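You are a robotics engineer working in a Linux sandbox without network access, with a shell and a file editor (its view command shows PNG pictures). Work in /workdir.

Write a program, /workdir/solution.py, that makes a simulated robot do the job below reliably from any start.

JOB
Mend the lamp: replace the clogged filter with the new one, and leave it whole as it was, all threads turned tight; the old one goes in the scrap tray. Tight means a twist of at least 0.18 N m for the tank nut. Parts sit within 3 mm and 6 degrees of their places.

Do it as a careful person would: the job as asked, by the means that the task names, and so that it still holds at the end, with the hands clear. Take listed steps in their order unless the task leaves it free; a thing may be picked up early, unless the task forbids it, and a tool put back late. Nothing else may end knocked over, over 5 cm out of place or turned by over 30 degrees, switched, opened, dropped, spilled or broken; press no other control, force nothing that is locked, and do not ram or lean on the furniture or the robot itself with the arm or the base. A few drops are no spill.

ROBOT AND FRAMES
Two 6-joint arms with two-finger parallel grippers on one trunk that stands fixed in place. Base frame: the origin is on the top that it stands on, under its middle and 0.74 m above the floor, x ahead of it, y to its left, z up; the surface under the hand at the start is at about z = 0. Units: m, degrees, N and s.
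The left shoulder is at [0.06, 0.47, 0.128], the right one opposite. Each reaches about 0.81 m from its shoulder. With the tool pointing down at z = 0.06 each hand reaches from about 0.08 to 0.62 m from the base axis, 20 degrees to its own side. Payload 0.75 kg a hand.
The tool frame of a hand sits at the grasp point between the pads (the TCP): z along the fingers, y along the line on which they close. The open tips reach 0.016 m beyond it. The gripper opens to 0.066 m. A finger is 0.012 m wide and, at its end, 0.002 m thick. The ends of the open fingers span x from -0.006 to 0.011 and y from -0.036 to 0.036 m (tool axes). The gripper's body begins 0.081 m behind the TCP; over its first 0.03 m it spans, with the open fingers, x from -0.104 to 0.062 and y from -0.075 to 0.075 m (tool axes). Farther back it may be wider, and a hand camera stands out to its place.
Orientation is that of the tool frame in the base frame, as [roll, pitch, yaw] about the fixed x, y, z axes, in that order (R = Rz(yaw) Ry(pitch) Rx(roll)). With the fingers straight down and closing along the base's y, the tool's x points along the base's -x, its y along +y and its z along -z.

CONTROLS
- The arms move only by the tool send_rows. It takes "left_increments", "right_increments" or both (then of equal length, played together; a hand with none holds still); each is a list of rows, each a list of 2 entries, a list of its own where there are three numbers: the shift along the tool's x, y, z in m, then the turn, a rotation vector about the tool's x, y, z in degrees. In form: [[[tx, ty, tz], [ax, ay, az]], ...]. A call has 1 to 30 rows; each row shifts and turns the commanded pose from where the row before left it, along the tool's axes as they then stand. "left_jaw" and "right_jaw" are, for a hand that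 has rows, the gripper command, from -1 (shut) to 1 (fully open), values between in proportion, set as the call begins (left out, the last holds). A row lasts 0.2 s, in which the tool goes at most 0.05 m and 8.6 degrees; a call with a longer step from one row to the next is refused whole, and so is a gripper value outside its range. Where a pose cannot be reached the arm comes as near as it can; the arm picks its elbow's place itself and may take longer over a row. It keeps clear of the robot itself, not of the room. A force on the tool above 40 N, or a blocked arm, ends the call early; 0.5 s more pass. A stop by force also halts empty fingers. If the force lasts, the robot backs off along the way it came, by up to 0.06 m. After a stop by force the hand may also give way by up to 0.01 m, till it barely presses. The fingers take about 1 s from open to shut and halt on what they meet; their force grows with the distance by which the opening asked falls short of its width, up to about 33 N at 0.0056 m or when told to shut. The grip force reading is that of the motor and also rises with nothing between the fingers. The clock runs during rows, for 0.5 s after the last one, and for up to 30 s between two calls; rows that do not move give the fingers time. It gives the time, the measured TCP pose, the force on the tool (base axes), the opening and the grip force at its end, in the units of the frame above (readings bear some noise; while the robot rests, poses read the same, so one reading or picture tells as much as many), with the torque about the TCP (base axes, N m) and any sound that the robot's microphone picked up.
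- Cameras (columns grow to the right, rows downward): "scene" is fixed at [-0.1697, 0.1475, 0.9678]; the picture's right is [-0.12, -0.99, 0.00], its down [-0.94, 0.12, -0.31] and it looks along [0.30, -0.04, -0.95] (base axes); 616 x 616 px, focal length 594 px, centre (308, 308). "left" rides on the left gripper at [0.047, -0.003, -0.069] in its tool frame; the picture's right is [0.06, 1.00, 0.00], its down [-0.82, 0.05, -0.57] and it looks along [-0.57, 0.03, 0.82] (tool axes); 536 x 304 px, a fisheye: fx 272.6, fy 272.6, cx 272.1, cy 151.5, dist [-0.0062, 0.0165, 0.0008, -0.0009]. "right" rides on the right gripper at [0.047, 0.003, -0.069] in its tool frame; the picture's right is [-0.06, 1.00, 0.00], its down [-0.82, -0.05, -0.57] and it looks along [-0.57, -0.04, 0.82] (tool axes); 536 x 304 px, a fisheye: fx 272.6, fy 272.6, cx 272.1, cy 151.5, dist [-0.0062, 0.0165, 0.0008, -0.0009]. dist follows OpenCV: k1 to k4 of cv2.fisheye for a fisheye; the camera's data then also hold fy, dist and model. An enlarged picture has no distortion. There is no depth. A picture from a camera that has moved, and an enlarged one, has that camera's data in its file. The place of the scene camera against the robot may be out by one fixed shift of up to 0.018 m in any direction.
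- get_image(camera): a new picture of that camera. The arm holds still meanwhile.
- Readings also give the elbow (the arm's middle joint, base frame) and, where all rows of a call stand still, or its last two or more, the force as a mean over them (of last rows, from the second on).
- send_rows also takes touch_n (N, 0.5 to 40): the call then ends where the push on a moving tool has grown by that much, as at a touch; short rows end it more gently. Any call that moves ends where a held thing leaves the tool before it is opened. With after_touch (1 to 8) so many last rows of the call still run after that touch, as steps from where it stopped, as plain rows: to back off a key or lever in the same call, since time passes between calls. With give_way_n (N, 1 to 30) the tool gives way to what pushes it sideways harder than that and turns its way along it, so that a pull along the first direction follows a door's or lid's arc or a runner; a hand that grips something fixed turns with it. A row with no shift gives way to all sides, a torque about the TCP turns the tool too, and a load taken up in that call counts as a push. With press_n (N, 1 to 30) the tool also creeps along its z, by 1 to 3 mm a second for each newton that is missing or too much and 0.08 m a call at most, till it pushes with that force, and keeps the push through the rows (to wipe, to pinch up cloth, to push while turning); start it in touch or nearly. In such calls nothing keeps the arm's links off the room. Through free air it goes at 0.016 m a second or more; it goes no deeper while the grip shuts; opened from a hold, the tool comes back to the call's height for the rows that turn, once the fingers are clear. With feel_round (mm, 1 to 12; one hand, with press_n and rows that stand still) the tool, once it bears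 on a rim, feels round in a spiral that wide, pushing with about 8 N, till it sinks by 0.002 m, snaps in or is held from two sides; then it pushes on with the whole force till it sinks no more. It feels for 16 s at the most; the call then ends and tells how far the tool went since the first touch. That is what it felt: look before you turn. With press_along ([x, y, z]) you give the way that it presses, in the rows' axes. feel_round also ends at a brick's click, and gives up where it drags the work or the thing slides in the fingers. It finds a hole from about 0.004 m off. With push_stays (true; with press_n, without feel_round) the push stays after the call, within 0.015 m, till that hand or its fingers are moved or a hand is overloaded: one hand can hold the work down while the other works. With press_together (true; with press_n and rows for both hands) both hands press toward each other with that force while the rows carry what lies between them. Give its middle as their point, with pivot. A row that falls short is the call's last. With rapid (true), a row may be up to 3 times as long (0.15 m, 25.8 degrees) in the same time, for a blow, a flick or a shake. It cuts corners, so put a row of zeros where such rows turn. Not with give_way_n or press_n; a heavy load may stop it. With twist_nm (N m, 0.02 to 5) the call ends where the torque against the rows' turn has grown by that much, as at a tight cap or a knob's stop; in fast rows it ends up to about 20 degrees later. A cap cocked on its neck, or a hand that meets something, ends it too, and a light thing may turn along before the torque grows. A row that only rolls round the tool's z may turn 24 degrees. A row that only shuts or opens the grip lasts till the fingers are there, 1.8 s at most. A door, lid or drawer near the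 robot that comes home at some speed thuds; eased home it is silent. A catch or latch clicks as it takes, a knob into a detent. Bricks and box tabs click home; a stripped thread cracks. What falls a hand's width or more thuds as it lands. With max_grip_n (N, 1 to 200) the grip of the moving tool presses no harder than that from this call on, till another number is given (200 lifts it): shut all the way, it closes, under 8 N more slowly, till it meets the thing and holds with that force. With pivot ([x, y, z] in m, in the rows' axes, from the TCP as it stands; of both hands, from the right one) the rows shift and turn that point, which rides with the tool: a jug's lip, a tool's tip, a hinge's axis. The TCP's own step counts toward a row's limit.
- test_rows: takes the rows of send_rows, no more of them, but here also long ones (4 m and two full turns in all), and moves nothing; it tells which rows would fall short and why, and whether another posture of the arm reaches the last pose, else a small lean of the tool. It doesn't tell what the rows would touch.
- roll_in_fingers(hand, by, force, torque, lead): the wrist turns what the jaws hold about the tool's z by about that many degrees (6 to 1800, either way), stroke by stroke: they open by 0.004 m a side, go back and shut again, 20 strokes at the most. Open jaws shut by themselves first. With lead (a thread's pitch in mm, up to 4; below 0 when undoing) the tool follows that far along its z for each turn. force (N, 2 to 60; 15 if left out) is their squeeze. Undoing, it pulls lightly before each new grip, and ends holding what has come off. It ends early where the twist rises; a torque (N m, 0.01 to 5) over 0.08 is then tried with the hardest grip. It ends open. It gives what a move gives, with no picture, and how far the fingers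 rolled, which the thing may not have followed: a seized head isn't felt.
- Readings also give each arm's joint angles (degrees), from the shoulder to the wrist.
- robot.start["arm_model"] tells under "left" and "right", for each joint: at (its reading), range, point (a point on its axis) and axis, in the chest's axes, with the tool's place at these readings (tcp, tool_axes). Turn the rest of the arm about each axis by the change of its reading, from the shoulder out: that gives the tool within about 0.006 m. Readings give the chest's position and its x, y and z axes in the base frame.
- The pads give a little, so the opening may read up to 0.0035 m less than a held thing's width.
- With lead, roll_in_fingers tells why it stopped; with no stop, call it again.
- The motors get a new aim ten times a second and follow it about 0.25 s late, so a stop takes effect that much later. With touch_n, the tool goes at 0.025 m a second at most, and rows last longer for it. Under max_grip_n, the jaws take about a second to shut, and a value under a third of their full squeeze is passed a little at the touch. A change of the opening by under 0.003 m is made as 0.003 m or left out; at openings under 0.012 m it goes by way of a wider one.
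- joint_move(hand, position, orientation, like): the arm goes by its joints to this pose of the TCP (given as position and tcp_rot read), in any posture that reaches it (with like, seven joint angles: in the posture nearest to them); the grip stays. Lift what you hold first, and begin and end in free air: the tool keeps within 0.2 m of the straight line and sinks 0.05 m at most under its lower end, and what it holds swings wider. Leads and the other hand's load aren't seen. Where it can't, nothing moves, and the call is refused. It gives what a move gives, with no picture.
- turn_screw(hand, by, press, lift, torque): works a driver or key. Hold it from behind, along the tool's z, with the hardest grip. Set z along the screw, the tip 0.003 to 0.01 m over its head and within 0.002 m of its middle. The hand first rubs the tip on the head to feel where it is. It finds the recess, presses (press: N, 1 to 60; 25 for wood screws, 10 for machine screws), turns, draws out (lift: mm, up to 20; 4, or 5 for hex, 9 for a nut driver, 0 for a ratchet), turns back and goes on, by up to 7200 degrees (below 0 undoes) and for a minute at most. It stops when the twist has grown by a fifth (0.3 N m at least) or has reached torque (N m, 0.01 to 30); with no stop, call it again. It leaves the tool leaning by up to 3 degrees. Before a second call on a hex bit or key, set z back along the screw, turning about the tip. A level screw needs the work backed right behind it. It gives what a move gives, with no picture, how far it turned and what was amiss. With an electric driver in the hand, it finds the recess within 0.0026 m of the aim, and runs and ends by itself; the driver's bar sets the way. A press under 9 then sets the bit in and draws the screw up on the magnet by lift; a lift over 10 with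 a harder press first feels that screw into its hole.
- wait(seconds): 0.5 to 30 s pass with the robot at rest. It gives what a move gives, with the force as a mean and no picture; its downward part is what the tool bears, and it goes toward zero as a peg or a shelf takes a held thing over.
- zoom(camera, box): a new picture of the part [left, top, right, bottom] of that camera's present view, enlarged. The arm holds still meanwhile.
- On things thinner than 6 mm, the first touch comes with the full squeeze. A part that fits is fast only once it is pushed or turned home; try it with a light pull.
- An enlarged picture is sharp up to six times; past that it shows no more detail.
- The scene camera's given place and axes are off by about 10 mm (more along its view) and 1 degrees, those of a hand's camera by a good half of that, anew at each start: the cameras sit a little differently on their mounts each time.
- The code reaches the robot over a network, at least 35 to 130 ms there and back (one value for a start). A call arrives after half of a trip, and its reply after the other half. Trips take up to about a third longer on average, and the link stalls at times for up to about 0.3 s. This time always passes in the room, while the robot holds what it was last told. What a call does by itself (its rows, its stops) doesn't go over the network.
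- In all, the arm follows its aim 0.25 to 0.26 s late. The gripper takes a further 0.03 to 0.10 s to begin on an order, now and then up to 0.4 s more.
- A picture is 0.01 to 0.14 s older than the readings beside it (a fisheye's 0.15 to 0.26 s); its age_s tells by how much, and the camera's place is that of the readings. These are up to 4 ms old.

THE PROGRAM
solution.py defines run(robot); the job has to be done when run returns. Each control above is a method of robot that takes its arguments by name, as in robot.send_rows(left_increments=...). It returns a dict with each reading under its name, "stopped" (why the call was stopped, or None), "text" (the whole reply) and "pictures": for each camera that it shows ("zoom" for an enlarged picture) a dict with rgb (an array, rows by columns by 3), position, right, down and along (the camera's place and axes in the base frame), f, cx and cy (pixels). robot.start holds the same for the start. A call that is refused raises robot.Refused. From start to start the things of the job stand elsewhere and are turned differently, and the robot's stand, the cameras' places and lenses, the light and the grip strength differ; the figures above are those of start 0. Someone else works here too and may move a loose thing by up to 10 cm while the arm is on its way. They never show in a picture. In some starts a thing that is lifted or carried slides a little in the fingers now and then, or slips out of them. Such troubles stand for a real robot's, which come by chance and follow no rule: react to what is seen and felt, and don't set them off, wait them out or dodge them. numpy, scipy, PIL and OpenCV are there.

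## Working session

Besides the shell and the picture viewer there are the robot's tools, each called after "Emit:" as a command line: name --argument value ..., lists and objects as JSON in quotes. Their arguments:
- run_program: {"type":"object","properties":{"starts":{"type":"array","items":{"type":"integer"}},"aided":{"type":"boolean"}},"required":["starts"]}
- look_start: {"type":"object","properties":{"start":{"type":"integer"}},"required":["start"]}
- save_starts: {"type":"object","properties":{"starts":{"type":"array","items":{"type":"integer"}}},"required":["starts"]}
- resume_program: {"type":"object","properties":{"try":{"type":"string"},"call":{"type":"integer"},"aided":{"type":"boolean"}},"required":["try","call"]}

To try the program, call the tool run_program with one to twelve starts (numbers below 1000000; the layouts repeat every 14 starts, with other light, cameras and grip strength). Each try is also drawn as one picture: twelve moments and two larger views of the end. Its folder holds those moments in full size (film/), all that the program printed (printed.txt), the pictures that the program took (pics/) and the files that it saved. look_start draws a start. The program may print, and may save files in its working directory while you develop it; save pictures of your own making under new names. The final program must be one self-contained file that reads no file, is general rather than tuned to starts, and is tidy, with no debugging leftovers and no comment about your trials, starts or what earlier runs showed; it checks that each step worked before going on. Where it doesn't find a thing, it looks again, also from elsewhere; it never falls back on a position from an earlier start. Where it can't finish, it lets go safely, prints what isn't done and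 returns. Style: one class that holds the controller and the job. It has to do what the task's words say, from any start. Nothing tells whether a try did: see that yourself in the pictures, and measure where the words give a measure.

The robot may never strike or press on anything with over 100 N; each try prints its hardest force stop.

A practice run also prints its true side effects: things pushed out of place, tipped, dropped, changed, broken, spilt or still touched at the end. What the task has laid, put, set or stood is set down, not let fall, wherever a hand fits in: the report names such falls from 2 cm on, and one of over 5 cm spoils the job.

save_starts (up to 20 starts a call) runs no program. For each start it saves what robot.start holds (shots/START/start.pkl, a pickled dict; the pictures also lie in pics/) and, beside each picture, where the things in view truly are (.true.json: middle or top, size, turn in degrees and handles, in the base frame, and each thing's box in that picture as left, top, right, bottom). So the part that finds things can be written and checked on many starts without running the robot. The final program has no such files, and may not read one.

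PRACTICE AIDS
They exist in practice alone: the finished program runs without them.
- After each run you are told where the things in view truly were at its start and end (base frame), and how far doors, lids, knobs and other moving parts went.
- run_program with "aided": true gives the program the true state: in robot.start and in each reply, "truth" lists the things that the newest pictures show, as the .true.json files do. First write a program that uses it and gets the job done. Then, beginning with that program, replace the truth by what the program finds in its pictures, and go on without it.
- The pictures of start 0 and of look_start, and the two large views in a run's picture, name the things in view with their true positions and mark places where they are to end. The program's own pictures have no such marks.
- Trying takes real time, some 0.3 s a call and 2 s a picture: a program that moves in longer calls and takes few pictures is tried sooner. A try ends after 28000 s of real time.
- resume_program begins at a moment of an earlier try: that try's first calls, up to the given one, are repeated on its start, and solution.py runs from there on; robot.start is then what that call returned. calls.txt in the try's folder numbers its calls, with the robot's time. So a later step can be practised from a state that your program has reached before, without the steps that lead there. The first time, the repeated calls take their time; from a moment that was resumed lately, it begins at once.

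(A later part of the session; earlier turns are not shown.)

```bash
cd /workdir && cat src/d_ctl.py src/e_job.py
```

```text
# ----------------------------------------------------------------------------------- the job

class LampMender:
    """The controller of both arms and the job that they do."""

    def __init__(self, robot):
        self.robot = robot
        self.state = dict(robot.start)
        chest = np.array(self.state["chest position"])
        self.chain = {hand: arm_chain(self.state["arm_model"][hand], chest) for hand in SIDE}
        self.lean = {hand: np.zeros(3) for hand in SIDE}
        self.command = {hand: self.joints(hand) for hand in SIDE}
        self.settled = True
        self.lens, self.mount = {}, {}
        for hand in SIDE:
            view = self.lens[hand] = make_view(self.state["pictures"][hand])
            position, axes = self.pose(hand)
            self.mount[hand] = (view.eye - position) @ axes, view.axes @ axes
        self.on_rod = {name: PARTS[name].seat for name in ("old filter", "cup", "tank", "nut")}
        self.lamp = None
        self.loose = {}
        self.let_go = {}
        self.spots = {}
        self.tray = None
        self.headings, self.tank_turn = {}, 0.0
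        self.drag = [0.05]
        self.rest = self.misfit = self.doubt = None
        self.held = {hand: None for hand in SIDE}
        self.floor = {hand: 0.0 for hand in SIDE}

    # ---- readings and motion

    def call(self, control, **arguments):
        reply = getattr(self.robot, control)(**arguments)
        self.state.update(reply)
        for hand, load in self.held.items():
            if load and self.opening(hand) < load.width - 0.006:
                self.let_go[load.name], self.held[hand] = (hand, self.in_hand(hand)), None
                raise Setback(f"the {load.name} slipped out of the fingers")
        return reply

    def read_pose(self, hand):
        angles = self.state[f"{hand}_tcp_rot"]
        return (np.array(self.state[f"{hand}_position"]),
                Rotation.from_euler("xyz", angles, degrees=True).as_matrix())

    def arm_plane(self, hand, position):
        """The turn about the vertical from straight ahead to where the arm points."""
        out = position - self.chain[hand].points[0]
        return rot(UP * np.arctan2(out[1], out[0]))

    def levelling(self, hand, position):
        """The turn from the tool's axes as they are read to its true ones."""
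        return rot(self.arm_plane(hand, position) @ self.lean[hand])

    def pose(self, hand):
        position, axes = self.read_pose(hand)
        return position, self.levelling(hand, position) @ axes

    def opening(self, hand):
        return self.state[f"{hand}_grip_width"]

    def joints(self, hand):
        """The joint angles that agree with the tool pose as it is read."""
        read = np.radians(np.array(self.state[f"{hand}_joint angles"])[JOINTS])
        exact = inverse(self.chain[hand], *self.read_pose(hand), read)
        return read if exact is None else exact

    def send(self, hand, rows, **options):
        """Play rows; returns why they were stopped, or None."""
        self.settled = False
        for first in range(0, len(rows), 30):
            reply = self.call("send_rows", **{f"{hand}_increments": rows[first:first + 30]}, **options)
            if reply["stopped"]:
                return reply["stopped"]
        return None

    def play(self, hand, commands, **options):
        """Lead the commanded pose through these joint angles."""
        poses = [forward(self.chain[hand], q)[:2] for q in [self.command[hand], *commands]]
        self.command[hand] = commands[-1].copy()
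        return self.send(hand, [row for a, b in zip(poses, poses[1:]) for row in rows_between(a, b)], **options)

    def path(self, hand, position, axes, stride=0.025):
        """Joint angles along the straight way to a pose, or None where it is out of reach."""
        chain, (start, start_axes) = self.chain[hand], self.read_pose(hand)
        turn = rotvec(start_axes.T @ self.levelling(hand, position).T @ axes)
        count = int(max(np.linalg.norm(position - start) / stride, np.degrees(np.linalg.norm(turn)) / 7)) + 1
        path = [self.joints(hand)]
        for share in np.arange(1, count + 1) / count:
            q = inverse(chain, start + (position - start) * share, start_axes @ rot(turn * share), path[-1])
            if q is None or (q < chain.limits[:, 0]).any() or (q > chain.limits[:, 1]).any():
                return None
            path.append(q)
        return path

    def follow(self, hand, path, **options):
        """Move along joint angles, with each command set ahead by the joint's friction."""
        chain, aim, commands = self.chain[hand], self.command[hand].copy(), []
        reached, direction = path[0], np.zeros(6)
        for q in path[1:]:
            moves = np.abs(q - reached) > np.radians([0.04, 0.12, 0.06, 0.03, 0.03, 0.15])
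            lag = joint_lag(chain, q, q - reached)
            if len(path) > 2 and moves[1] and abs(reached[1] - lag[1] - aim[1]) > np.radians(0.7):
                commands.append(np.r_[aim[0], reached[1] - lag[1], aim[2:]])
            direction = np.where(moves, np.sign(q - reached), direction)
            aim, reached = np.where(moves, q - lag, aim), np.where(moves, q, reached)
            commands.append(aim)
        stopped = self.play(hand, commands, **options)
        now = self.joints(hand)
        if stopped:
            at = self.read_pose(hand)[0]
            self.command[hand] = min(commands, key=lambda q: np.linalg.norm(forward(chain, q)[0] - at)).copy()
            return stopped
        held = np.clip(aim, now - joint_lag(chain, now, -np.ones(6)), now - joint_lag(chain, now, np.ones(6)))
        slid = (np.abs(now - path[0]) > np.radians(0.3)) & (direction != 0)
        self.command[hand] = aim + 0.75 * (np.where(slid, now - joint_lag(chain, now, direction), held) - aim)
        return None

    def reaches(self, hand, position, axes):
        """Whether the hand gets to a pose from where it is, with a little to spare."""
        out = unit(position - self.chain[hand].points[1])
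        return self.path(hand, position + 0.012 * out, axes, 0.06) is not None

    def clearance(self, position, axes, ignore=None):
        """How far a hand at this pose stays from the robot, the lamp and the loose parts."""
        points = position + HULL @ axes.T
        things = [(np.zeros(3), TRUNK_RADIUS, 1.0)]
        things += [(chain.points[0], SHOULDER_RADIUS, 0.2) for chain in self.chain.values()]
        things += [(self.lamp.base, 0.05, 0.135)] * (ignore != "lamp")
        things += [(body.base, PARTS[name].spread, body.base[2] + PARTS[name].height)
                   for name, body in self.loose.items() if name != ignore]
        gaps = [np.where(points[:, 2] < top + 0.012, np.linalg.norm((points - base)[:, :2], axis=1) - radius, 1)
                for base, radius, top in things]
        return min(np.min(gaps), np.min(np.where(points[:, 1] < 0.08, FRONT - points[:, 0], 1)))

    def glide(self, hand, position, axes=None, stride=0.025, **options):
        path = self.path(hand, np.array(position, float), self.pose(hand)[1] if axes is None else axes, stride)
        if path is None:
            raise Setback(f"the {hand} hand cannot reach {np.round(position, 2)}")
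        return self.follow(hand, path, **options)

    def move(self, hand, position, axes=None, stride=0.025):
        """A straight move that nothing is expected to stop."""
        stopped = self.glide(hand, position, axes, stride)
        if stopped:
            raise Setback(f"the {hand} arm was stopped: {stopped}")

    def miss(self, hand, position, axes):
        """How far the tool is from a pose: sideways and in height (m), and in turn (degrees)."""
        at, turn = self.pose(hand)
        return (np.linalg.norm((position - at)[:2]), abs(position[2] - at[2]),
                np.degrees(np.linalg.norm(rotvec(turn.T @ axes))))

    def nudge(self, hand, position, axes, play):
        """One correction towards a pose, by the finest joints that can make it well enough.
        The height may stay off by play, since the shoulder's friction makes small steps coarse."""
        (at, turn), q = self.pose(hand), self.joints(hand)
        slack = np.r_[0.0002, 0.0002, play, np.radians([1.1, 1.1, 1.1])]
        error = np.r_[position - at, rotvec(axes @ turn.T)] / slack
        jacobian = forward(self.chain[hand], q)[2] / slack[:, None]
        if np.linalg.norm(position - at) < 0.008:
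            for joints in ([3, 4, 5], [2, 3, 4, 5], [0, 2, 3, 4, 5]):
                step = np.zeros(6)
                step[joints] = np.linalg.lstsq(jacobian[:, joints], error, rcond=None)[0]
                if np.abs(error - jacobian @ step).max() < 1 and np.abs(step).max() < 0.1:
                    self.follow(hand, [q, q + step])
                    return
        self.move(hand, position, axes, 0.006)

    def travel(self, hand, position, axes):
        """Go to a pose by way of a height at which hand and load clear the lamp."""
        position, (at, turn) = np.array(position, float), self.pose(hand)
        load = self.held[hand]
        height = CLEAR + TIP + (PARTS[load.name].tips if load else 0)
        if np.linalg.norm((position - at)[:2]) > 0.03:
            if at[2] < height - 0.004:
                self.move(hand, np.r_[at[:2], height], turn)
            if abs(yaw_of(axes) - yaw_of(turn)) > 150:
                self.move(hand, np.r_[(at + position)[:2] / 2, max(height, at[2])], pointing_down(180), 0.035)
            if position[2] < height - 0.004:
                self.move(hand, np.r_[position[:2], height], axes, 0.035)
        self.move(hand, position, axes, 0.035)

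    def roll(self, hand, degrees, step=20, **options):
        """Turn the tool about its own axis."""
        count = int(abs(degrees) / step) + 1
        chain, before = self.chain[hand], self.joints(hand)[5]
        stopped = self.send(hand, [[[0, 0, 0], [0, 0, degrees / count]]] * count, **options)
        now = self.joints(hand)
        self.command[hand][5] = now[5] - joint_lag(chain, now, np.full(6, now[5] - before))[5]
        return stopped

    def bear_down(self, hand, effort):
        """Push the tool down with shoulder and elbow, by some 15 N for an effort of one.
        Returns the commands of these joints that take the push away again."""
        chain, q, command = self.chain[hand], self.joints(hand), self.command[hand].copy()
        down = -np.sign(forward(chain, q)[2][2, 1:3])
        relaxed = command[1:3].copy()
        command[1:3] = q[1:3] - joint_lag(chain, q, np.r_[0, down, 0, 0, 0])[1:3]
        command[1:3] += effort * np.radians([0.9, 1.3]) * down
        self.play(hand, [command])
        return relaxed

    def bear_down_with(self, hand, newtons):
        """Push the tool down until the force reads this much; returns as bear_down does."""
        relaxed = self.bear_down(hand, 0.4)
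        for _ in range(6):
            missing = newtons - self.state[f"{hand}_force"][2]
            if missing < 2:
                break
            down = -np.sign(forward(self.chain[hand], self.joints(hand))[2][2, 1:3])
            command = self.command[hand].copy()
            command[1:3] += min(missing / 22, 0.45) * np.radians([0.9, 1.3]) * down
            self.play(hand, [command])
        return relaxed

    def twist(self, hand):
        """The torque with which the wrist turns clockwise."""
        return -np.array(self.state[f"{hand}_torque"]) @ self.read_pose(hand)[1][:, 2]

    def ease_off(self, hand, relaxed):
        """End the push and the wrist's twist."""
        command = self.command[hand].copy()
        command[1:3], command[5] = relaxed, self.joints(hand)[5]
        self.play(hand, [command])

    def set_jaw(self, hand, opening, force=200):
        jaw = float(np.clip(2 * opening / FULL_OPENING - 1, -1, 1))
        self.send(hand, [[[0, 0, 0], [0, 0, 0]]], **{f"{hand}_jaw": jaw}, max_grip_n=force)

    # ---- looking

    def snap(self, camera, box=None):
        """A picture, or the enlarged box, taken once the arms are at rest."""
        if not self.settled:
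            self.call("wait", seconds=0.5)
            self.settled = True
        if box is None:
            view = make_view(self.call("get_image", camera=camera)["pictures"][camera])
        else:
            view = make_view(self.call("zoom", camera=camera, box=box)["pictures"]["zoom"])
        if camera in SIDE:
            self.put_on_hand(view, camera)
            mask_fingers(view, self.opening(camera), *self.pose(camera))
        return view

    def put_on_hand(self, view, hand):
        (position, axes), (eye, turn) = self.pose(hand), self.mount[hand]
        view.eye, view.axes = position + axes @ eye, turn @ axes.T

    def look_at(self, hand, bodies, margin):
        """An enlarged picture of these solids and of the margin (m) around them."""
        lens = self.lens[hand]
        self.put_on_hand(lens, hand)
        size = np.array(lens.free.shape[::-1])
        points = np.vstack([outline(body, lens.eye, 0.006)[0] for body in bodies])
        pixels = np.clip(project(lens, points), 0, size)
        spare = lens.focal * margin / np.linalg.norm(points - lens.eye, axis=1).mean()
        half = int(np.clip(np.ptp(pixels, axis=0).max() / 2 + spare, 40, size[1] / 2))
        u, v = np.clip((pixels.min(0) + pixels.max(0)) / 2, half, size - half).astype(int).tolist()
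        return self.snap(hand, [u - half, v - half, u + half, v + half])

    def calibrate(self, hand):
        """Find where the hand's camera really sits from the look of its own fingers."""
        views, openings = [], []
        width, height = self.lens[hand].free.shape[::-1]
        for opening in (0.02, 0.045, FULL_OPENING):
            self.set_jaw(hand, opening)
            views.append(self.snap(hand, [width // 2 - 130, 10, width // 2 + 130, 270]))
            views[-1].eye, views[-1].axes = self.mount[hand]
            openings.append(self.opening(hand))
        met = fit_mount(views, openings)
        if met > 0.7:
            self.mount[hand] = views[0].eye, views[0].axes
        return met

    # ---- finding things

    def go_lookout(self, hand, name):
        position, yaw, pitch = LOOKOUTS[name]
        self.travel(hand, np.array(position) * [1, SIDE[hand], 1], pointing_down(yaw * SIDE[hand], pitch))

    def withdraw(self, hand):
        """Take the hand out of the other one's way."""
        position, axes = self.pose(hand)
        if position[1] * SIDE[hand] < 0.2 or position[2] < 0.2:
            self.go_lookout(hand, "below")

    def recognise(self, hand, name, guess, spread):
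        """The lamp or a loose part as the hand's camera sees it near the guess, or None."""
        view = self.look_at(hand, [guess], 2 * spread[0] + 0.006)
        body = locate_loose(view, guess, spread) if name in PARTS else locate(view, guess, (*spread, 4))
        self.note("recognise", hand, view, [body], name, colour_share(view, body, self.colour(name)))
        least = 0.35 if name in ("lamp", "tank") else 0.42
        return body if body.score > least and colour_share(view, body, self.colour(name)) > 0.35 else None

    def colour(self, name):
        return PARTS[name].colour if name in PARTS else "brass"

    def scan(self, hand, name):
        """Look for the lamp or a loose part in all that the hand's camera shows."""
        shape = PARTS[name].shape if name in PARTS else stack(self.on_rod)
        taken = [body for other, body in self.loose.items() if other != name]
        attitudes = [[(0, 0)]]
        if name in PARTS:
            taken.append(self.lamp)
            attitudes.append([(90, heading) for heading in range(0, 360 if name == "tank" else 180, 20)])
        view = self.snap(hand)
        for group in attitudes:
            for guess in sweep(view, [resting(shape, np.zeros(3), *attitude) for attitude in group], self.colour(name), 4):
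                if all(np.linalg.norm((middle_of(guess) - middle_of(body))[:2]) > 0.025 for body in taken):
                    body = self.recognise(hand, name, guess, (0.006, 0.015))
                    if body and abs(lowest(body)) < 0.05:
                        return body
        return None

    def search(self, first_hand, name):
        """Look for a thing from one lookout after the other; returns it and the hand that saw it."""
        for lookout in sorted(LOOKOUTS, key=lambda other: other != ("board" if name in PARTS else "middle")):
            for hand in (first_hand, OTHER[first_hand]):
                if not self.held[hand]:
                    self.go_lookout(hand, lookout)
                    body = self.scan(hand, name)
                    if body:
                        return body, hand
        raise Setback(f"the {name} is not to be seen")

    def get_ready(self, hand):
        """Rise clear of the table's things, and calibrate the hand's camera."""
        position, axes = self.pose(hand)
        for height in (0.31, 0.295, 0.28):
            if position[2] < height and self.path(hand, np.r_[position[:2], height], axes):
                self.move(hand, np.r_[position[:2], height])
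                break
        self.move(hand, (0.16, 0.24 * SIDE[hand], 0.29), pointing_down(180))
        for lookout in ("below", "ahead", "middle", "board"):
            self.go_lookout(hand, lookout)
            if self.calibrate(hand) > 0.7:
                return
        raise Setback(f"the {hand} camera does not show its fingers clearly")

    def level(self, hand, lamp):
        """Learn the tool's true attitude and the table's height from the standing lamp."""
        position = self.pose(hand)[0]
        turn = swing(lamp.axis, UP)
        self.lean[hand] = self.lean[hand] + self.arm_plane(hand, position).T @ rotvec(turn)
        self.lamp = solid(lamp.shape, position + turn @ (lamp.base - position))
        self.floor[hand] = self.lamp.base[2]

    def hover(self, hand, point):
        """Bring the hand over a point, or as near to it as the arm reaches."""
        position, home = np.r_[point[:2] - (0.012, 0), CLEAR + 0.035], np.array([0.14, 0.2 * SIDE[hand], CLEAR + 0.035])
        for position in np.linspace(position, home, 24):
            if self.reaches(hand, position, pointing_down(180)) and self.clearance(position, pointing_down(180)) > -0.04:
                break
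        self.travel(hand, position, pointing_down(180))

    def find_lamp(self, hand):
        """Bring the hand over the lamp, wherever that stands now, and measure it."""
        self.withdraw(OTHER[hand])
        for _ in range(3):
            self.hover(hand, self.lamp.base)
            guess = solid(stack(self.on_rod), np.r_[self.lamp.base[:2], self.floor[hand]])
            lamp = self.recognise(hand, "lamp", guess, (0.012, 0.006))
            if lamp:
                self.lamp = lamp
                return lamp
            self.lamp = self.scan(hand, "lamp") or self.search(hand, "lamp")[0]
        raise Setback("the lamp is not to be seen from above")

    def find_part(self, hand, name):
        """Bring the hand over a loose part, wherever that is now, and measure it."""
        self.withdraw(OTHER[hand])
        for _ in range(3):
            guess = self.loose.get(name)
            if guess:
                self.hover(hand, middle_of(guess))
                body = self.recognise(hand, name, guess, (0.01, 0.008))
                if body:
                    self.loose[name] = body
                    return body
            self.loose[name] = guess and self.scan(hand, name) or self.search(hand, name)[0]
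        raise Setback(f"the {name} is not to be seen from above")

    def survey(self):
        for hand in SIDE:
            self.get_ready(hand)
        for hand in SIDE:
            lamp, seer = self.search(hand, "lamp")
            self.level(seer, lamp)
        for hand in SIDE:
            self.level(hand, self.find_lamp(hand))

    # ---- taking hold

    def seated(self, name):
        """Where a part sits on the lamp."""
        return solid(PARTS[name].shape, along(self.lamp, self.on_rod.get(name, PARTS[name].seat)), self.lamp.axis)

    def track(self, hand, name, body):
        """Measure again, from close by, a part that was just seen."""
        if name not in self.on_rod:
            view = self.look_at(hand, [body], 0.008)
            body = locate_loose(view, body, (0.003, 0.004))
            self.note("track", hand, view, [body])
            return body
        nut = name == "nut"
        lamp = solid(stack(self.on_rod, "nut"), self.lamp.base, self.lamp.axis)
        view = self.look_at(hand, [lamp, body], 0.006)
        rise = (body.base - self.lamp.base) @ self.lamp.axis
        lamp = locate(view, lamp, (0.003, 0.003, 1.5), [body] * nut)
        body = fit(view, moved(body, along(lamp, rise), lamp.axis), (0.001, 0.001, 0.3), reaches=(8, 5, 3, 2, 2))
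        self.note("track", hand, view, [lamp, body])
        if lamp.score > 0.3:
            self.lamp = lamp
            if nut and body.score > 0.3:
                self.on_rod[name] = (body.base - lamp.base) @ lamp.axis
        return body

    def grip_pose(self, name, body, yaw, above=0.0):
        """The tool pose that takes a part.  The nut has to be on the axis that the wrist rolls
        about, and a lying part is taken at a slant, so that it can be stood up."""
        if lies(body):
            heading = np.degrees(np.arctan2(body.axis[1], body.axis[0]))
            facing = abs(wrap(heading - yaw)) < 90
            axes = pointing_down(heading, SLANT) if facing else pointing_down(heading + 180, -SLANT)
            return along(body, PARTS[name].height - 0.008) - axes[:, 2] * (TIP - 0.006 + above), axes
        axes = swing(UP, body.axis) @ pointing_down(yaw)
        return along(body, PARTS[name].tips + TIP + above) - axes[:, 0] * (0 if name == "nut" else 0.002), axes

    def home_in(self, hand, name, body, yaw, above, tolerance):
        """Steer the open hand by its camera until it stands as asked; returns the part."""
        for _ in range(7):
            body = self.track(hand, name, body)
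            if body.score < 0.3:
                raise Setback(f"the {name} is not where it was")
            goal = self.grip_pose(name, body, yaw, above)
            play = max(tolerance, 0.0018)
            self.note("miss", hand, None, [], (goal[0] - self.pose(hand)[0]) * 1000, self.miss(hand, *goal)[2])
            if np.all(np.array(self.miss(hand, *goal)) < (tolerance, play, 1000 * play)):
                break
            self.nudge(hand, *goal, play)
        if max(self.miss(hand, *goal)[:2]) > 0.003 + tolerance:
            raise Setback(f"the {hand} hand does not get to the {name}")
        return body

    def reach_for(self, hand, name, body, yaw):
        """Bring the open fingers round a part; returns the part as it is then seen."""
        piece = PARTS[name]
        self.set_jaw(hand, min(piece.width + 0.018, FULL_OPENING))
        above = 0.010 + (piece.width / 2 if lies(body) else piece.height - piece.tips)
        self.travel(hand, *self.grip_pose(name, body, yaw, above + 0.003))
        body = self.home_in(hand, name, body, yaw, above, 0.003)
        self.move(hand, *self.grip_pose(name, body, yaw, 0.001), stride=0.012)
        return self.home_in(hand, name, body, yaw, 0.0, 0.0008 if name in self.on_rod else 0.0012)
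```

```bash
cd /workdir && cat src/f_hold.py
```

```text
    def in_hand(self, hand):
        """Where the part that the hand holds is now."""
        (position, axes), load = self.pose(hand), self.held[hand]
        narrowed = min(0, (self.opening(hand) + 0.0012) / PARTS[load.name].width - 1) * ("filter" in load.name)
        squash = np.eye(3) + narrowed * axes @ np.diag([-0.2, 1, 0]) @ axes.T
        return solid(PARTS[load.name].shape, position + axes @ load.base, axes @ load.axis, squash)

    def grasp(self, hand, name, body):
        piece = PARTS[name]
        self.set_jaw(hand, 0, piece.force)
        if not -0.007 < self.opening(hand) - piece.width < 0.003:
            raise Setback(f"the fingers missed the {name}")
        position, axes = self.pose(hand)
        self.held[hand] = SimpleNamespace(name=name, width=self.opening(hand), yaw=yaw_of(axes),
                                          base=(body.base - position) @ axes * [1, 0, 1], axis=body.axis @ axes)

    def check_hold(self, hand, view=None):
        """Measure how the part lies between the fingers; returns it."""
        guess = self.in_hand(hand)
        view = view or self.look_at(hand, [guess], 0.008)
        body = locate(view, guess, (0.002, 0.002, 3))
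        if body.score < 0.45:
            body = max(body, locate(view, guess, (0.004, 0.004, 8)), key=lambda found: found.score)
        self.note("hold", hand, view, [body], (body.base - guess.base) * 1000)
        if body.score > 0.3:
            (position, axes), load = self.pose(hand), self.held[hand]
            load.base, load.axis = (body.base - position) @ axes, body.axis @ axes
        return moved(self.in_hand(hand), self.in_hand(hand).base, score=body.score)

    def release(self, hand):
        width, self.held[hand] = PARTS[self.held[hand].name].width, None
        self.set_jaw(hand, min(width + 0.016, FULL_OPENING))

    def carry_pose(self, hand, base, yaw):
        """The tool pose at which the held part stands upright on this point."""
        load, axes = self.held[hand], pointing_down(yaw)
        axes = swing(axes @ load.axis, UP) @ axes
        return base - axes @ load.base, axes

    def best_yaw(self, hand, pose_at, ignore, wish=180):
        """The yaw at which the hand has most room, as near to the wished one as may be."""
        def merit(yaw):
            pose = pose_at(yaw)
            return min(self.clearance(*pose, ignore), 0.02) - abs(yaw - wish) * 2e-5 - (not self.reaches(hand, *pose))
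        return max([*range(90, 271, 15), np.clip(wish, 90, 270)], key=merit)

    # ---- on the table

    def pick_up(self, hand, name):
        """Lift a loose part that the hand has just measured."""
        body = self.loose[name]
        yaw = self.best_yaw(hand, lambda yaw: self.grip_pose(name, body, yaw), name)
        self.grasp(hand, name, self.reach_for(hand, name, body, yaw))
        del self.loose[name]
        self.move(hand, self.pose(hand)[0] + 0.025 * UP)
        self.check_hold(hand)

    def stand_up(self, hand, name):
        """Set a lying part on its base."""
        spot = self.spots[name] = self.free_spot(hand, name)
        self.find_part(hand, name)
        self.pick_up(hand, name)
        self.set_down(hand, spot, 180)

    def best_spot(self, hands, name, grid, usable):
        """The cell of the usable ones that these hands reach, and that leaves most room round a part."""
        room = cv2.distanceTransform(usable.astype(np.uint8), cv2.DIST_L2, 5)[::4, ::4] * CELL - PARTS[name].shape[0, 0]
        spots, room = grid[::4, ::4][room > 0], room[room > 0]
        others = {other: middle_of(body)[:2] for other, body in self.loose.items() if other != name}
        apart = np.array(list(others.values()) or [grid[usable].mean(0)[:2]])
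        poses = [self.grip_pose(name, solid(PARTS[name].shape, spot), 180) for spot in spots]
        merits = []
        for spot, margin, pose in zip(spots, room, poses):
            gaps = [np.linalg.norm(spot[:2] - at) - PARTS[name].spread - PARTS[other].spread for other, at in others.items()]
            merits.append(min(margin, self.clearance(*pose, name) - 0.01, *gaps, 0.016)
                          + 0.05 * min(np.linalg.norm(apart - spot[:2], axis=1).min(), 0.12))
        for k in np.argsort(merits)[::-1]:
            if merits[k] > -0.004 and all(self.gets_to(hand, name, spots[k]) for hand in hands):
                return spots[k]
        return None

    def free_spot(self, hand, name):
        """A place for a part on the hand's own board."""
        grid = table_grid(self.floor[hand] + BOARD_TOP)
        for lookout in ("board", "below", "beside"):
            self.go_lookout(hand, lookout)
            for mat in patches(self.snap(hand), "red", grid[0, 0, 2]):
                if mat.sum() * CELL ** 2 > 1.5 * TRAY_SIZE.prod() and grid[mat][:, 1].mean() * SIDE[hand] > 0:
                    spot = self.best_spot([hand], name, grid, mat)
                    if spot is not None:
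                        return spot
        return self.shared_spot(hand, name)

    def shared_spot(self, hand, name):
        """A place for a part on the bare table, where both hands can get at it."""
        grid = table_grid(self.floor[hand])
        for seer in sorted(SIDE, key=lambda side: SIDE[side] * self.lamp.base[1]):
            if not self.held[seer]:
                self.go_lookout(seer, "middle")
                view = self.snap(seer)
                covered = sum(patches(view, "red", self.floor[seer] + BOARD_TOP), np.zeros(grid.shape[:2], np.uint8))
                bare = in_sight(view, grid) & (cv2.dilate(covered, np.ones((17, 17), np.uint8)) == 0)
                bare[bare] = ~hides(self.lamp, view.eye, grid[bare])
                spot = self.best_spot(SIDE, name, grid, bare)
                self.note("shared", seer, view, [solid(PARTS[name].shape, spot)] if spot is not None else [])
                if spot is not None:
                    return spot
        raise Setback(f"no free place for the {name} is to be seen")

    def lower(self, hand, position, axes):
        """Lower the load until it stands, which is expected near this pose."""
        for _ in range(3):
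            stopped = self.glide(hand, position - 0.016 * UP, axes, 0.003, touch_n=5)
            self.note("touch", hand, None, [], (self.pose(hand)[0][2] - position[2]) * 1000)
            if not stopped or self.pose(hand)[0][2] < position[2] + 0.008:
                return

    def set_down(self, hand, spot, yaw):
        """Lower the held part until it stands, let go and rise."""
        name = self.held[hand].name
        position, axes = self.carry_pose(hand, spot, yaw)
        self.travel(hand, position + 0.022 * UP, axes)
        self.check_hold(hand)
        self.lower(hand, *self.carry_pose(hand, spot, yaw))
        self.loose[name] = solid(PARTS[name].shape, self.in_hand(hand).base)
        self.release(hand)
        self.move(hand, self.pose(hand)[0] + (PARTS[name].height - PARTS[name].tips + 0.025) * UP, stride=0.012)
        body = self.recognise(hand, name, self.loose[name], (0.004, 0.005))
        if not body:
            raise Setback(f"the {name} does not stand where it was put")
        self.loose[name] = body

    def find_tray(self, hand):
        """Measure the scrap tray from beside it, where a load does not hide it."""
        for lookout in ("ahead", *LOOKOUTS):
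            if not self.tray:
                self.go_lookout(hand, lookout)
                self.tray = tray_in(self.snap(hand), self.floor[hand])
            if self.tray:
                self.travel(hand, self.tray.middle + (-0.025, 0.09 * SIDE[hand], 0.22), pointing_down(180))
                self.tray = tray_in(self.snap(hand), self.floor[hand])
                if self.tray:
                    return self.tray
        raise Setback("the scrap tray is not to be seen")

    # ---- on the rod

    def post(self, watcher, bearing):
        """The pose from which a hand watches the rod; bearing turns it from the side to the front."""
        yaw = SIDE[watcher] * (90 - bearing)
        out = rot(UP * np.radians(yaw))[:, 0]
        return np.r_[self.lamp.base[:2], self.floor[watcher] + 0.14] + 0.17 * out, pointing_down(yaw, 45)

    def bearings(self, watcher):
        """Two bearings, 35 degrees apart, at which the watching hand has room; the sideways one last."""
        def merit(bearing):
            return min(self.clearance(*self.post(watcher, b), "lamp") for b in (bearing, bearing + 35))
        first = max(range(0, -36, -5), key=lambda bearing: min(merit(bearing), 0.03))
        return sorted((first, first + 35), key=abs, reverse=True)

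    def start_watch(self, watcher, bearing):
        """Post the watching hand, and let it measure the lamp at rest."""
        for _ in range(2):
            self.travel(watcher, *self.post(watcher, bearing))
            guess = solid(stack(self.on_rod), np.r_[self.lamp.base[:2], self.floor[watcher]])
            self.rest = self.recognise(watcher, "lamp", guess, (0.012, 0.008))
            if self.rest:
                return
            self.rise_clear(OTHER[watcher])
            self.find_lamp(watcher)
        raise Setback("the lamp is not to be seen from the side")

    def expect(self, height, spread):
        """Begin to follow the held part's misfit: its sideways offset from the rod, its height on
        the lamp and its tilt against the rod."""
        self.misfit = np.array([0, 0, height, 0, 0])
        self.doubt = np.diag([spread] * 3 + [np.radians(2)] * 2) ** 2

    def weigh(self, view, rod, body, across, deep, lean):
        """Take what a picture shows into the misfit.  It may be off so far across and along the
        line of sight (m), and in the part's lean (degrees)."""
        height = (body.base - rod.base) @ rod.axis
        seen = np.r_[(body.base - along(rod, height))[:2], height, (body.axis - rod.axis)[:2]]
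        sight = unit(body.base - view.eye)
        noise = np.diag([across, across, 0.0003] + [np.radians(lean)] * 2) ** 2
        noise[:3, :3] += np.outer(sight, sight) * deep ** 2
        noise[3:, 3:] += np.outer(sight[:2], sight[:2]) * np.radians(5 * lean) ** 2
        gain = self.doubt @ np.linalg.inv(self.doubt + noise)
        self.misfit, self.doubt = self.misfit + gain @ (seen - self.misfit), self.doubt - gain @ self.doubt
        self.note("weigh", "left", view, [rod, body], seen[:3] * 1000, np.degrees(seen[3:]))

    def carried(self, before, after):
        """Take a move of the held part into the misfit."""
        self.misfit = self.misfit + np.r_[after.base - before.base, (after.axis - before.axis)[:2]]

    def search_spread(self):
        return float(np.clip(np.sqrt(self.doubt.diagonal()[:3].max()), 0.002, 0.01))

    def glance(self, hand):
        """Let the working hand's camera measure the misfit, past its load; returns whether it could."""
        before, spread = self.in_hand(hand), self.search_spread()
        lamp = solid(stack(self.on_rod, self.held[hand].name), before.base - self.misfit[:3])
        view = self.look_at(hand, [lamp, before], 0.004 + spread)
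        body = self.check_hold(hand, view)
        self.carried(before, body)
        lamp = locate(view, lamp, (spread, spread, 0.03), [body])
        if lamp.score < 0.4 or body.score < 0.3:
            self.note("lost", hand, view, [lamp, body])
            return False
        self.weigh(view, lamp, body, 0.0005, 0.0012, 0.5)
        return True

    def watch(self, hand, touching):
        """Measure the misfit with both cameras; returns how far the lamp has been lifted.  While
        the part touches the rod, a lean of the lamp counts as the part's own."""
        name, rest = self.held[hand].name, self.rest
        glanced = name != "tank" and self.glance(hand)
        lamp = solid(stack(self.on_rod, name), rest.base, rest.axis)
        body = moved(self.in_hand(hand), along(rest, self.misfit[2]) + np.r_[self.misfit[:2], 0],
                     unit(rest.axis + np.r_[self.misfit[3:], 0]))
        for spread in (self.search_spread(), 0.012):
            view = self.look_at(OTHER[hand], [lamp, body], 0.004 + 2 * spread)
            found = locate(view, body, (spread, spread, 3))
            if found.score > 0.3 or glanced:
                break
        lamp = locate(view, lamp, (0.002, 0.002, 1.5), [found])
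        if lamp.score < 0.25 or found.score < 0.25 and not glanced:
            self.note("lost", OTHER[hand], view, [lamp, found])
            raise Setback(f"the {name} and the lamp are not seen as expected")
        if not touching:
            self.rest = lamp
        if found.score > 0.25 and not (glanced and "filter" in name):
            self.weigh(view, moved(lamp, lamp.base, self.rest.axis, lamp.score), found, 0.0002, 0.005, 0.4)
        self.note("misfit", hand, None, [], self.misfit[:3] * 1000, np.degrees(self.misfit[3:]), (lamp.base - rest.base) * 1000)
        return (lamp.base - self.rest.base) @ self.rest.axis

    def steer(self, hand, height, play=0.0005):
        """Move the held part so as to undo its misfit and bring it within play of this height."""
        before, (position, axes) = self.in_hand(hand), self.pose(hand)
        shift = np.array([0, 0, height]) - self.misfit[:3]
        turn = swing(before.axis, unit(before.axis - np.r_[self.misfit[3:], 0]))
        goal = before.base + shift + turn @ (position - before.base), turn @ axes
        self.nudge(hand, *goal, play)
        self.carried(before, self.in_hand(hand))
        drift = 0.0003 + 0.04 * np.linalg.norm(shift)
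        self.doubt = self.doubt + np.diag([drift, drift, 3 * drift] + [np.radians(0.4)] * 2) ** 2

    def centre(self, hand, height, tolerance):
        """Hold the part upright over the rod, near this height; returns how far off it was."""
        entry, offsets = PARTS[self.held[hand].name].entry, []
        for attempt in range(12):
            self.watch(hand, False)
            offsets.append(np.linalg.norm(self.misfit[:2] + entry * self.misfit[3:]))
            tilt = np.degrees(np.linalg.norm(self.misfit[3:]))
            if offsets[-1] < tolerance * (1 + attempt / 8) and abs(self.misfit[2] - height) < 0.0035 and tilt < 1.5:
                return offsets[0]
            self.steer(hand, height, 0.003)
        raise Setback(f"the {self.held[hand].name} cannot be centred over the rod")

    def slide_up(self, hand):
        """Draw the held part off the rod, in steps that keep it in line."""
        for _ in range(16):
            lifted = self.watch(hand, True)
            if self.misfit[2] > ROD_TOP + 0.006:
                return
            self.steer(hand, self.misfit[2] + (-lifted if lifted > 0.003 else 0.018))
        raise Setback(f"the {self.held[hand].name} sticks on the rod")

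    def slide_down(self, hand, seat):
        """Lead the held part down the rod to this height, in steps that keep it in line."""
        step, stalls = 0.01, 0
        while self.misfit[2] > seat + 0.001:
            before = self.misfit[2]
            goal = max(before - step, seat - 0.002)
            self.steer(hand, goal)
            self.watch(hand, True)
            stalled = before - self.misfit[2] < 0.4 * (before - goal)
            step, stalls = (0.006, stalls + 1) if stalled else (min(step + 0.005, 0.018), 0)
            if stalls == 2 and self.misfit[2] > seat + 0.002 + max(TIP - self.held[hand].base[2], 0):
                raise Setback(f"the {self.held[hand].name} does not go down the rod")
            if stalls == 2:
                return

    def rise_clear(self, hand):
        position, load = self.pose(hand)[0], self.held[hand]
        height = CLEAR + TIP + (PARTS[load.name].tips if load else 0.005)
        if position[2] < height:
            self.move(hand, np.r_[position[:2], height], stride=0.012)

    def lamp_yaw(self, hand, name, wish=180):
        return self.best_yaw(hand, lambda yaw: self.grip_pose(name, self.seated(name), yaw), "lamp", wish)

    def take_off(self, hand, name):
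        self.find_lamp(hand)
        if "tank" in self.on_rod and name not in self.headings:
            self.headings[name] = self.measure_heading(hand, self.seated("tank"))
        self.start_watch(OTHER[hand], self.bearings(OTHER[hand])[-1])
        if name == "nut":
            self.unscrew(hand)
        else:
            self.grasp(hand, name, self.reach_for(hand, name, self.seated(name), self.lamp_yaw(hand, name)))
            self.expect(self.on_rod[name], 0.001)
        del self.on_rod[name]
        self.slide_up(hand)
        self.check_hold(hand)

    def put_on(self, hand, yaw):
        """Thread the held part onto the rod and lead it down to where it rests."""
        name, watcher = self.held[hand].name, OTHER[hand]
        piece, (oblique, sideways) = PARTS[name], self.bearings(watcher)
        self.start_watch(watcher, oblique)
        self.travel(hand, *self.carry_pose(hand, np.r_[self.lamp.base[:2], self.floor[hand] + CLEAR], yaw))
        self.check_hold(hand)
        self.expect(CLEAR, 0.01)
        hover = ROD_TOP - piece.entry + 0.006
        self.centre(hand, ROD_TOP + 0.012, 0.002)
        self.centre(hand, hover, 0.0008)
        for bearing in (sideways, oblique, sideways):
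            self.start_watch(watcher, bearing)
            if self.centre(hand, hover, 0.0005) < 0.002:
                break
        self.slide_down(hand, piece.seat + THREAD * (name == "nut"))

    def measure_heading(self, hand, tank):
        """Which way the tank's reflector faces, from the view that shows it most clearly."""
        sightings = []
        for yaw in (180, 180 - 60 * SIDE[hand], 180 + 60 * SIDE[hand]):
            axes = pointing_down(yaw)
            pose = along(tank, 0.15) + 0.022 * axes[:, 0], axes
            if self.reaches(hand, *pose) and self.clearance(*pose, "lamp") > -0.01:
                self.travel(hand, *pose)
            view = self.look_at(hand, [tank], 0.02)
            tank = locate(view, tank, (0.003, 0.003, 2))
            sightings.append(heading_in(view, tank))
            self.note("heading", hand, view, [tank, reflector(tank, sightings[-1][0])], *sightings[-1])
            if sightings[-1][1] > 0.19:
                break
        return max(sightings, key=lambda sighting: sighting[1])[0]

    def height_on_rod(self, watcher, name):
        """How high on the rod the watching hand sees this part, or None where it is not there."""
        piece, rest = PARTS[name], self.rest
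        lamp = solid(stack(self.on_rod, name), rest.base, rest.axis)
        guesses = [solid(piece.shape, along(rest, height), rest.axis)
                   for height in np.arange(piece.seat, ROD_TOP - piece.entry + 0.004, 0.006)]
        view = self.look_at(watcher, [lamp, guesses[0], guesses[-1]], 0.012)
        body = max((locate(view, guess, (0.003, 0.002, 1.5)) for guess in guesses), key=lambda found: found.score)
        lamp = locate(view, lamp, (0.003, 0.002, 1.5), [body])
        height = (body.base - lamp.base) @ lamp.axis
        self.note("sits", watcher, view, [lamp, body], height * 1000, colour_share(view, body, piece.colour))
        seen = body.score > 0.4 and lamp.score > 0.3 and colour_share(view, body, piece.colour) > 0.25
        return height if seen and height > piece.seat - 0.002 else None

    def settle(self, name):
        """Note where a part is that has left the fingers: on the rod, or else near where it fell."""
        (hand, body), seat = self.let_go[name], PARTS[name].seat
        near = np.linalg.norm((body.base - self.lamp.base)[:2]) < 0.04
        height = self.height_on_rod(OTHER[hand], name) if near else None
        if height is None:
            self.on_rod.pop(name, None)
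            self.loose[name] = solid(body.shape, np.r_[body.base[:2], self.floor[hand] + BOARD_TOP / 2])
        else:
            self.on_rod[name] = height if height > seat + 0.002 else seat
        del self.let_go[name]

    # ---- the nut

    def stroke(self, hand, nut, degrees):
        """Grip the nut, hold the lamp down by it and turn; returns whether the nut resisted."""
        self.grasp(hand, "nut", nut)
        relaxed = self.bear_down(hand, 0.25)
        stopped = self.roll(hand, degrees, 13, twist_nm=0.13)
        if degrees > 0 and not stopped:
            self.drag.append(self.twist(hand))
        self.note("stroke", hand, None, [], self.on_rod["nut"] * 1000, self.twist(hand))
        self.ease_off(hand, relaxed)
        return bool(stopped)

    def regrip(self, hand, nut, yaw):
        """Let go of the nut and stand ready for the next stroke."""
        self.release(hand)
        self.roll(hand, yaw_of(self.pose(hand)[1]) - yaw, 23)
        return self.home_in(hand, "nut", nut, yaw, 0.0, 0.0008)

    def nut_gap(self):
        return self.on_rod["nut"] - PARTS["nut"].seat

    def comes_off(self, hand):
        """Try with a light pull whether the gripped nut has left its thread."""
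        self.expect(self.on_rod["nut"], 0.001)
        self.watch(hand, True)
        height = self.misfit[2]
        self.steer(hand, height + 0.005)
        self.watch(hand, True)
        if self.misfit[2] > height + 0.0015:
            return True
        self.steer(hand, height)
        return False

    def unscrew(self, hand):
        """Undo the nut until it lifts off its thread; ends holding it."""
        nut, resisted = self.reach_for(hand, "nut", self.seated("nut"), STROKE[0]), True
        for _ in range(36):
            if resisted and self.nut_gap() < 0.002:
                self.grasp(hand, "nut", nut)
                relaxed = self.bear_down_with(hand, 14)
                self.roll(hand, -30, 5)
                self.ease_off(hand, relaxed)
                resisted = False
            else:
                resisted = self.stroke(hand, nut, STROKE[0] - STROKE[1])
            if self.nut_gap() > THREAD - 0.0018 and self.comes_off(hand):
                return
            nut = self.regrip(hand, nut, STROKE[0])
        raise Setback("the nut does not come off")

    def run_down(self, hand, nut):
        """Run the nut down its thread to just above the tank; returns it, with the fingers open."""
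        gaps = [self.nut_gap()]
        while len(gaps) < 7 or gaps[-7] - gaps[-1] > 0.0008:
            resisted = self.stroke(hand, nut, STROKE[1] - STROKE[0])
            nut = self.regrip(hand, nut, STROKE[1])
            gaps.append(self.nut_gap())
            if gaps[-1] < (0.002 if resisted else 0.0005):
                return nut
        self.take_off(hand, "nut")
        raise Setback("the nut does not run down its thread")

    def tighten(self, hand, nut):
        """A slow stroke that feels for the tank, and from there holds the lamp down and turns the nut
        tight; returns whether it is.  What the wrist needs to turn the loose nut does not count."""
        self.grasp(hand, "nut", nut)
        drag, relaxed, twists = np.median(self.drag), self.bear_down(hand, 0.25), [0.0]
        while twists[-1] < 0.08 and len(twists) < 18:
            self.roll(hand, 7)
            twists.append(self.twist(hand) - drag)
        if twists[-1] >= 0.08:
            self.bear_down_with(hand, 16)
            for _ in range(15):
                self.roll(hand, 2)
                twists.append(self.twist(hand) - drag)
                if np.mean(twists[-2:]) > TIGHT:
                    break
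            self.check_hold(hand)
        self.note("tighten", hand, None, [], drag, (self.held[hand].base[2] - TIP) * 1000, np.array(twists[-14:]) * 100)
        self.ease_off(hand, relaxed)
        fingers_clear_of_tank = self.held[hand].base[2] > TIP + 0.0015
        return np.mean(twists[-2:]) > TIGHT and fingers_clear_of_tank
```

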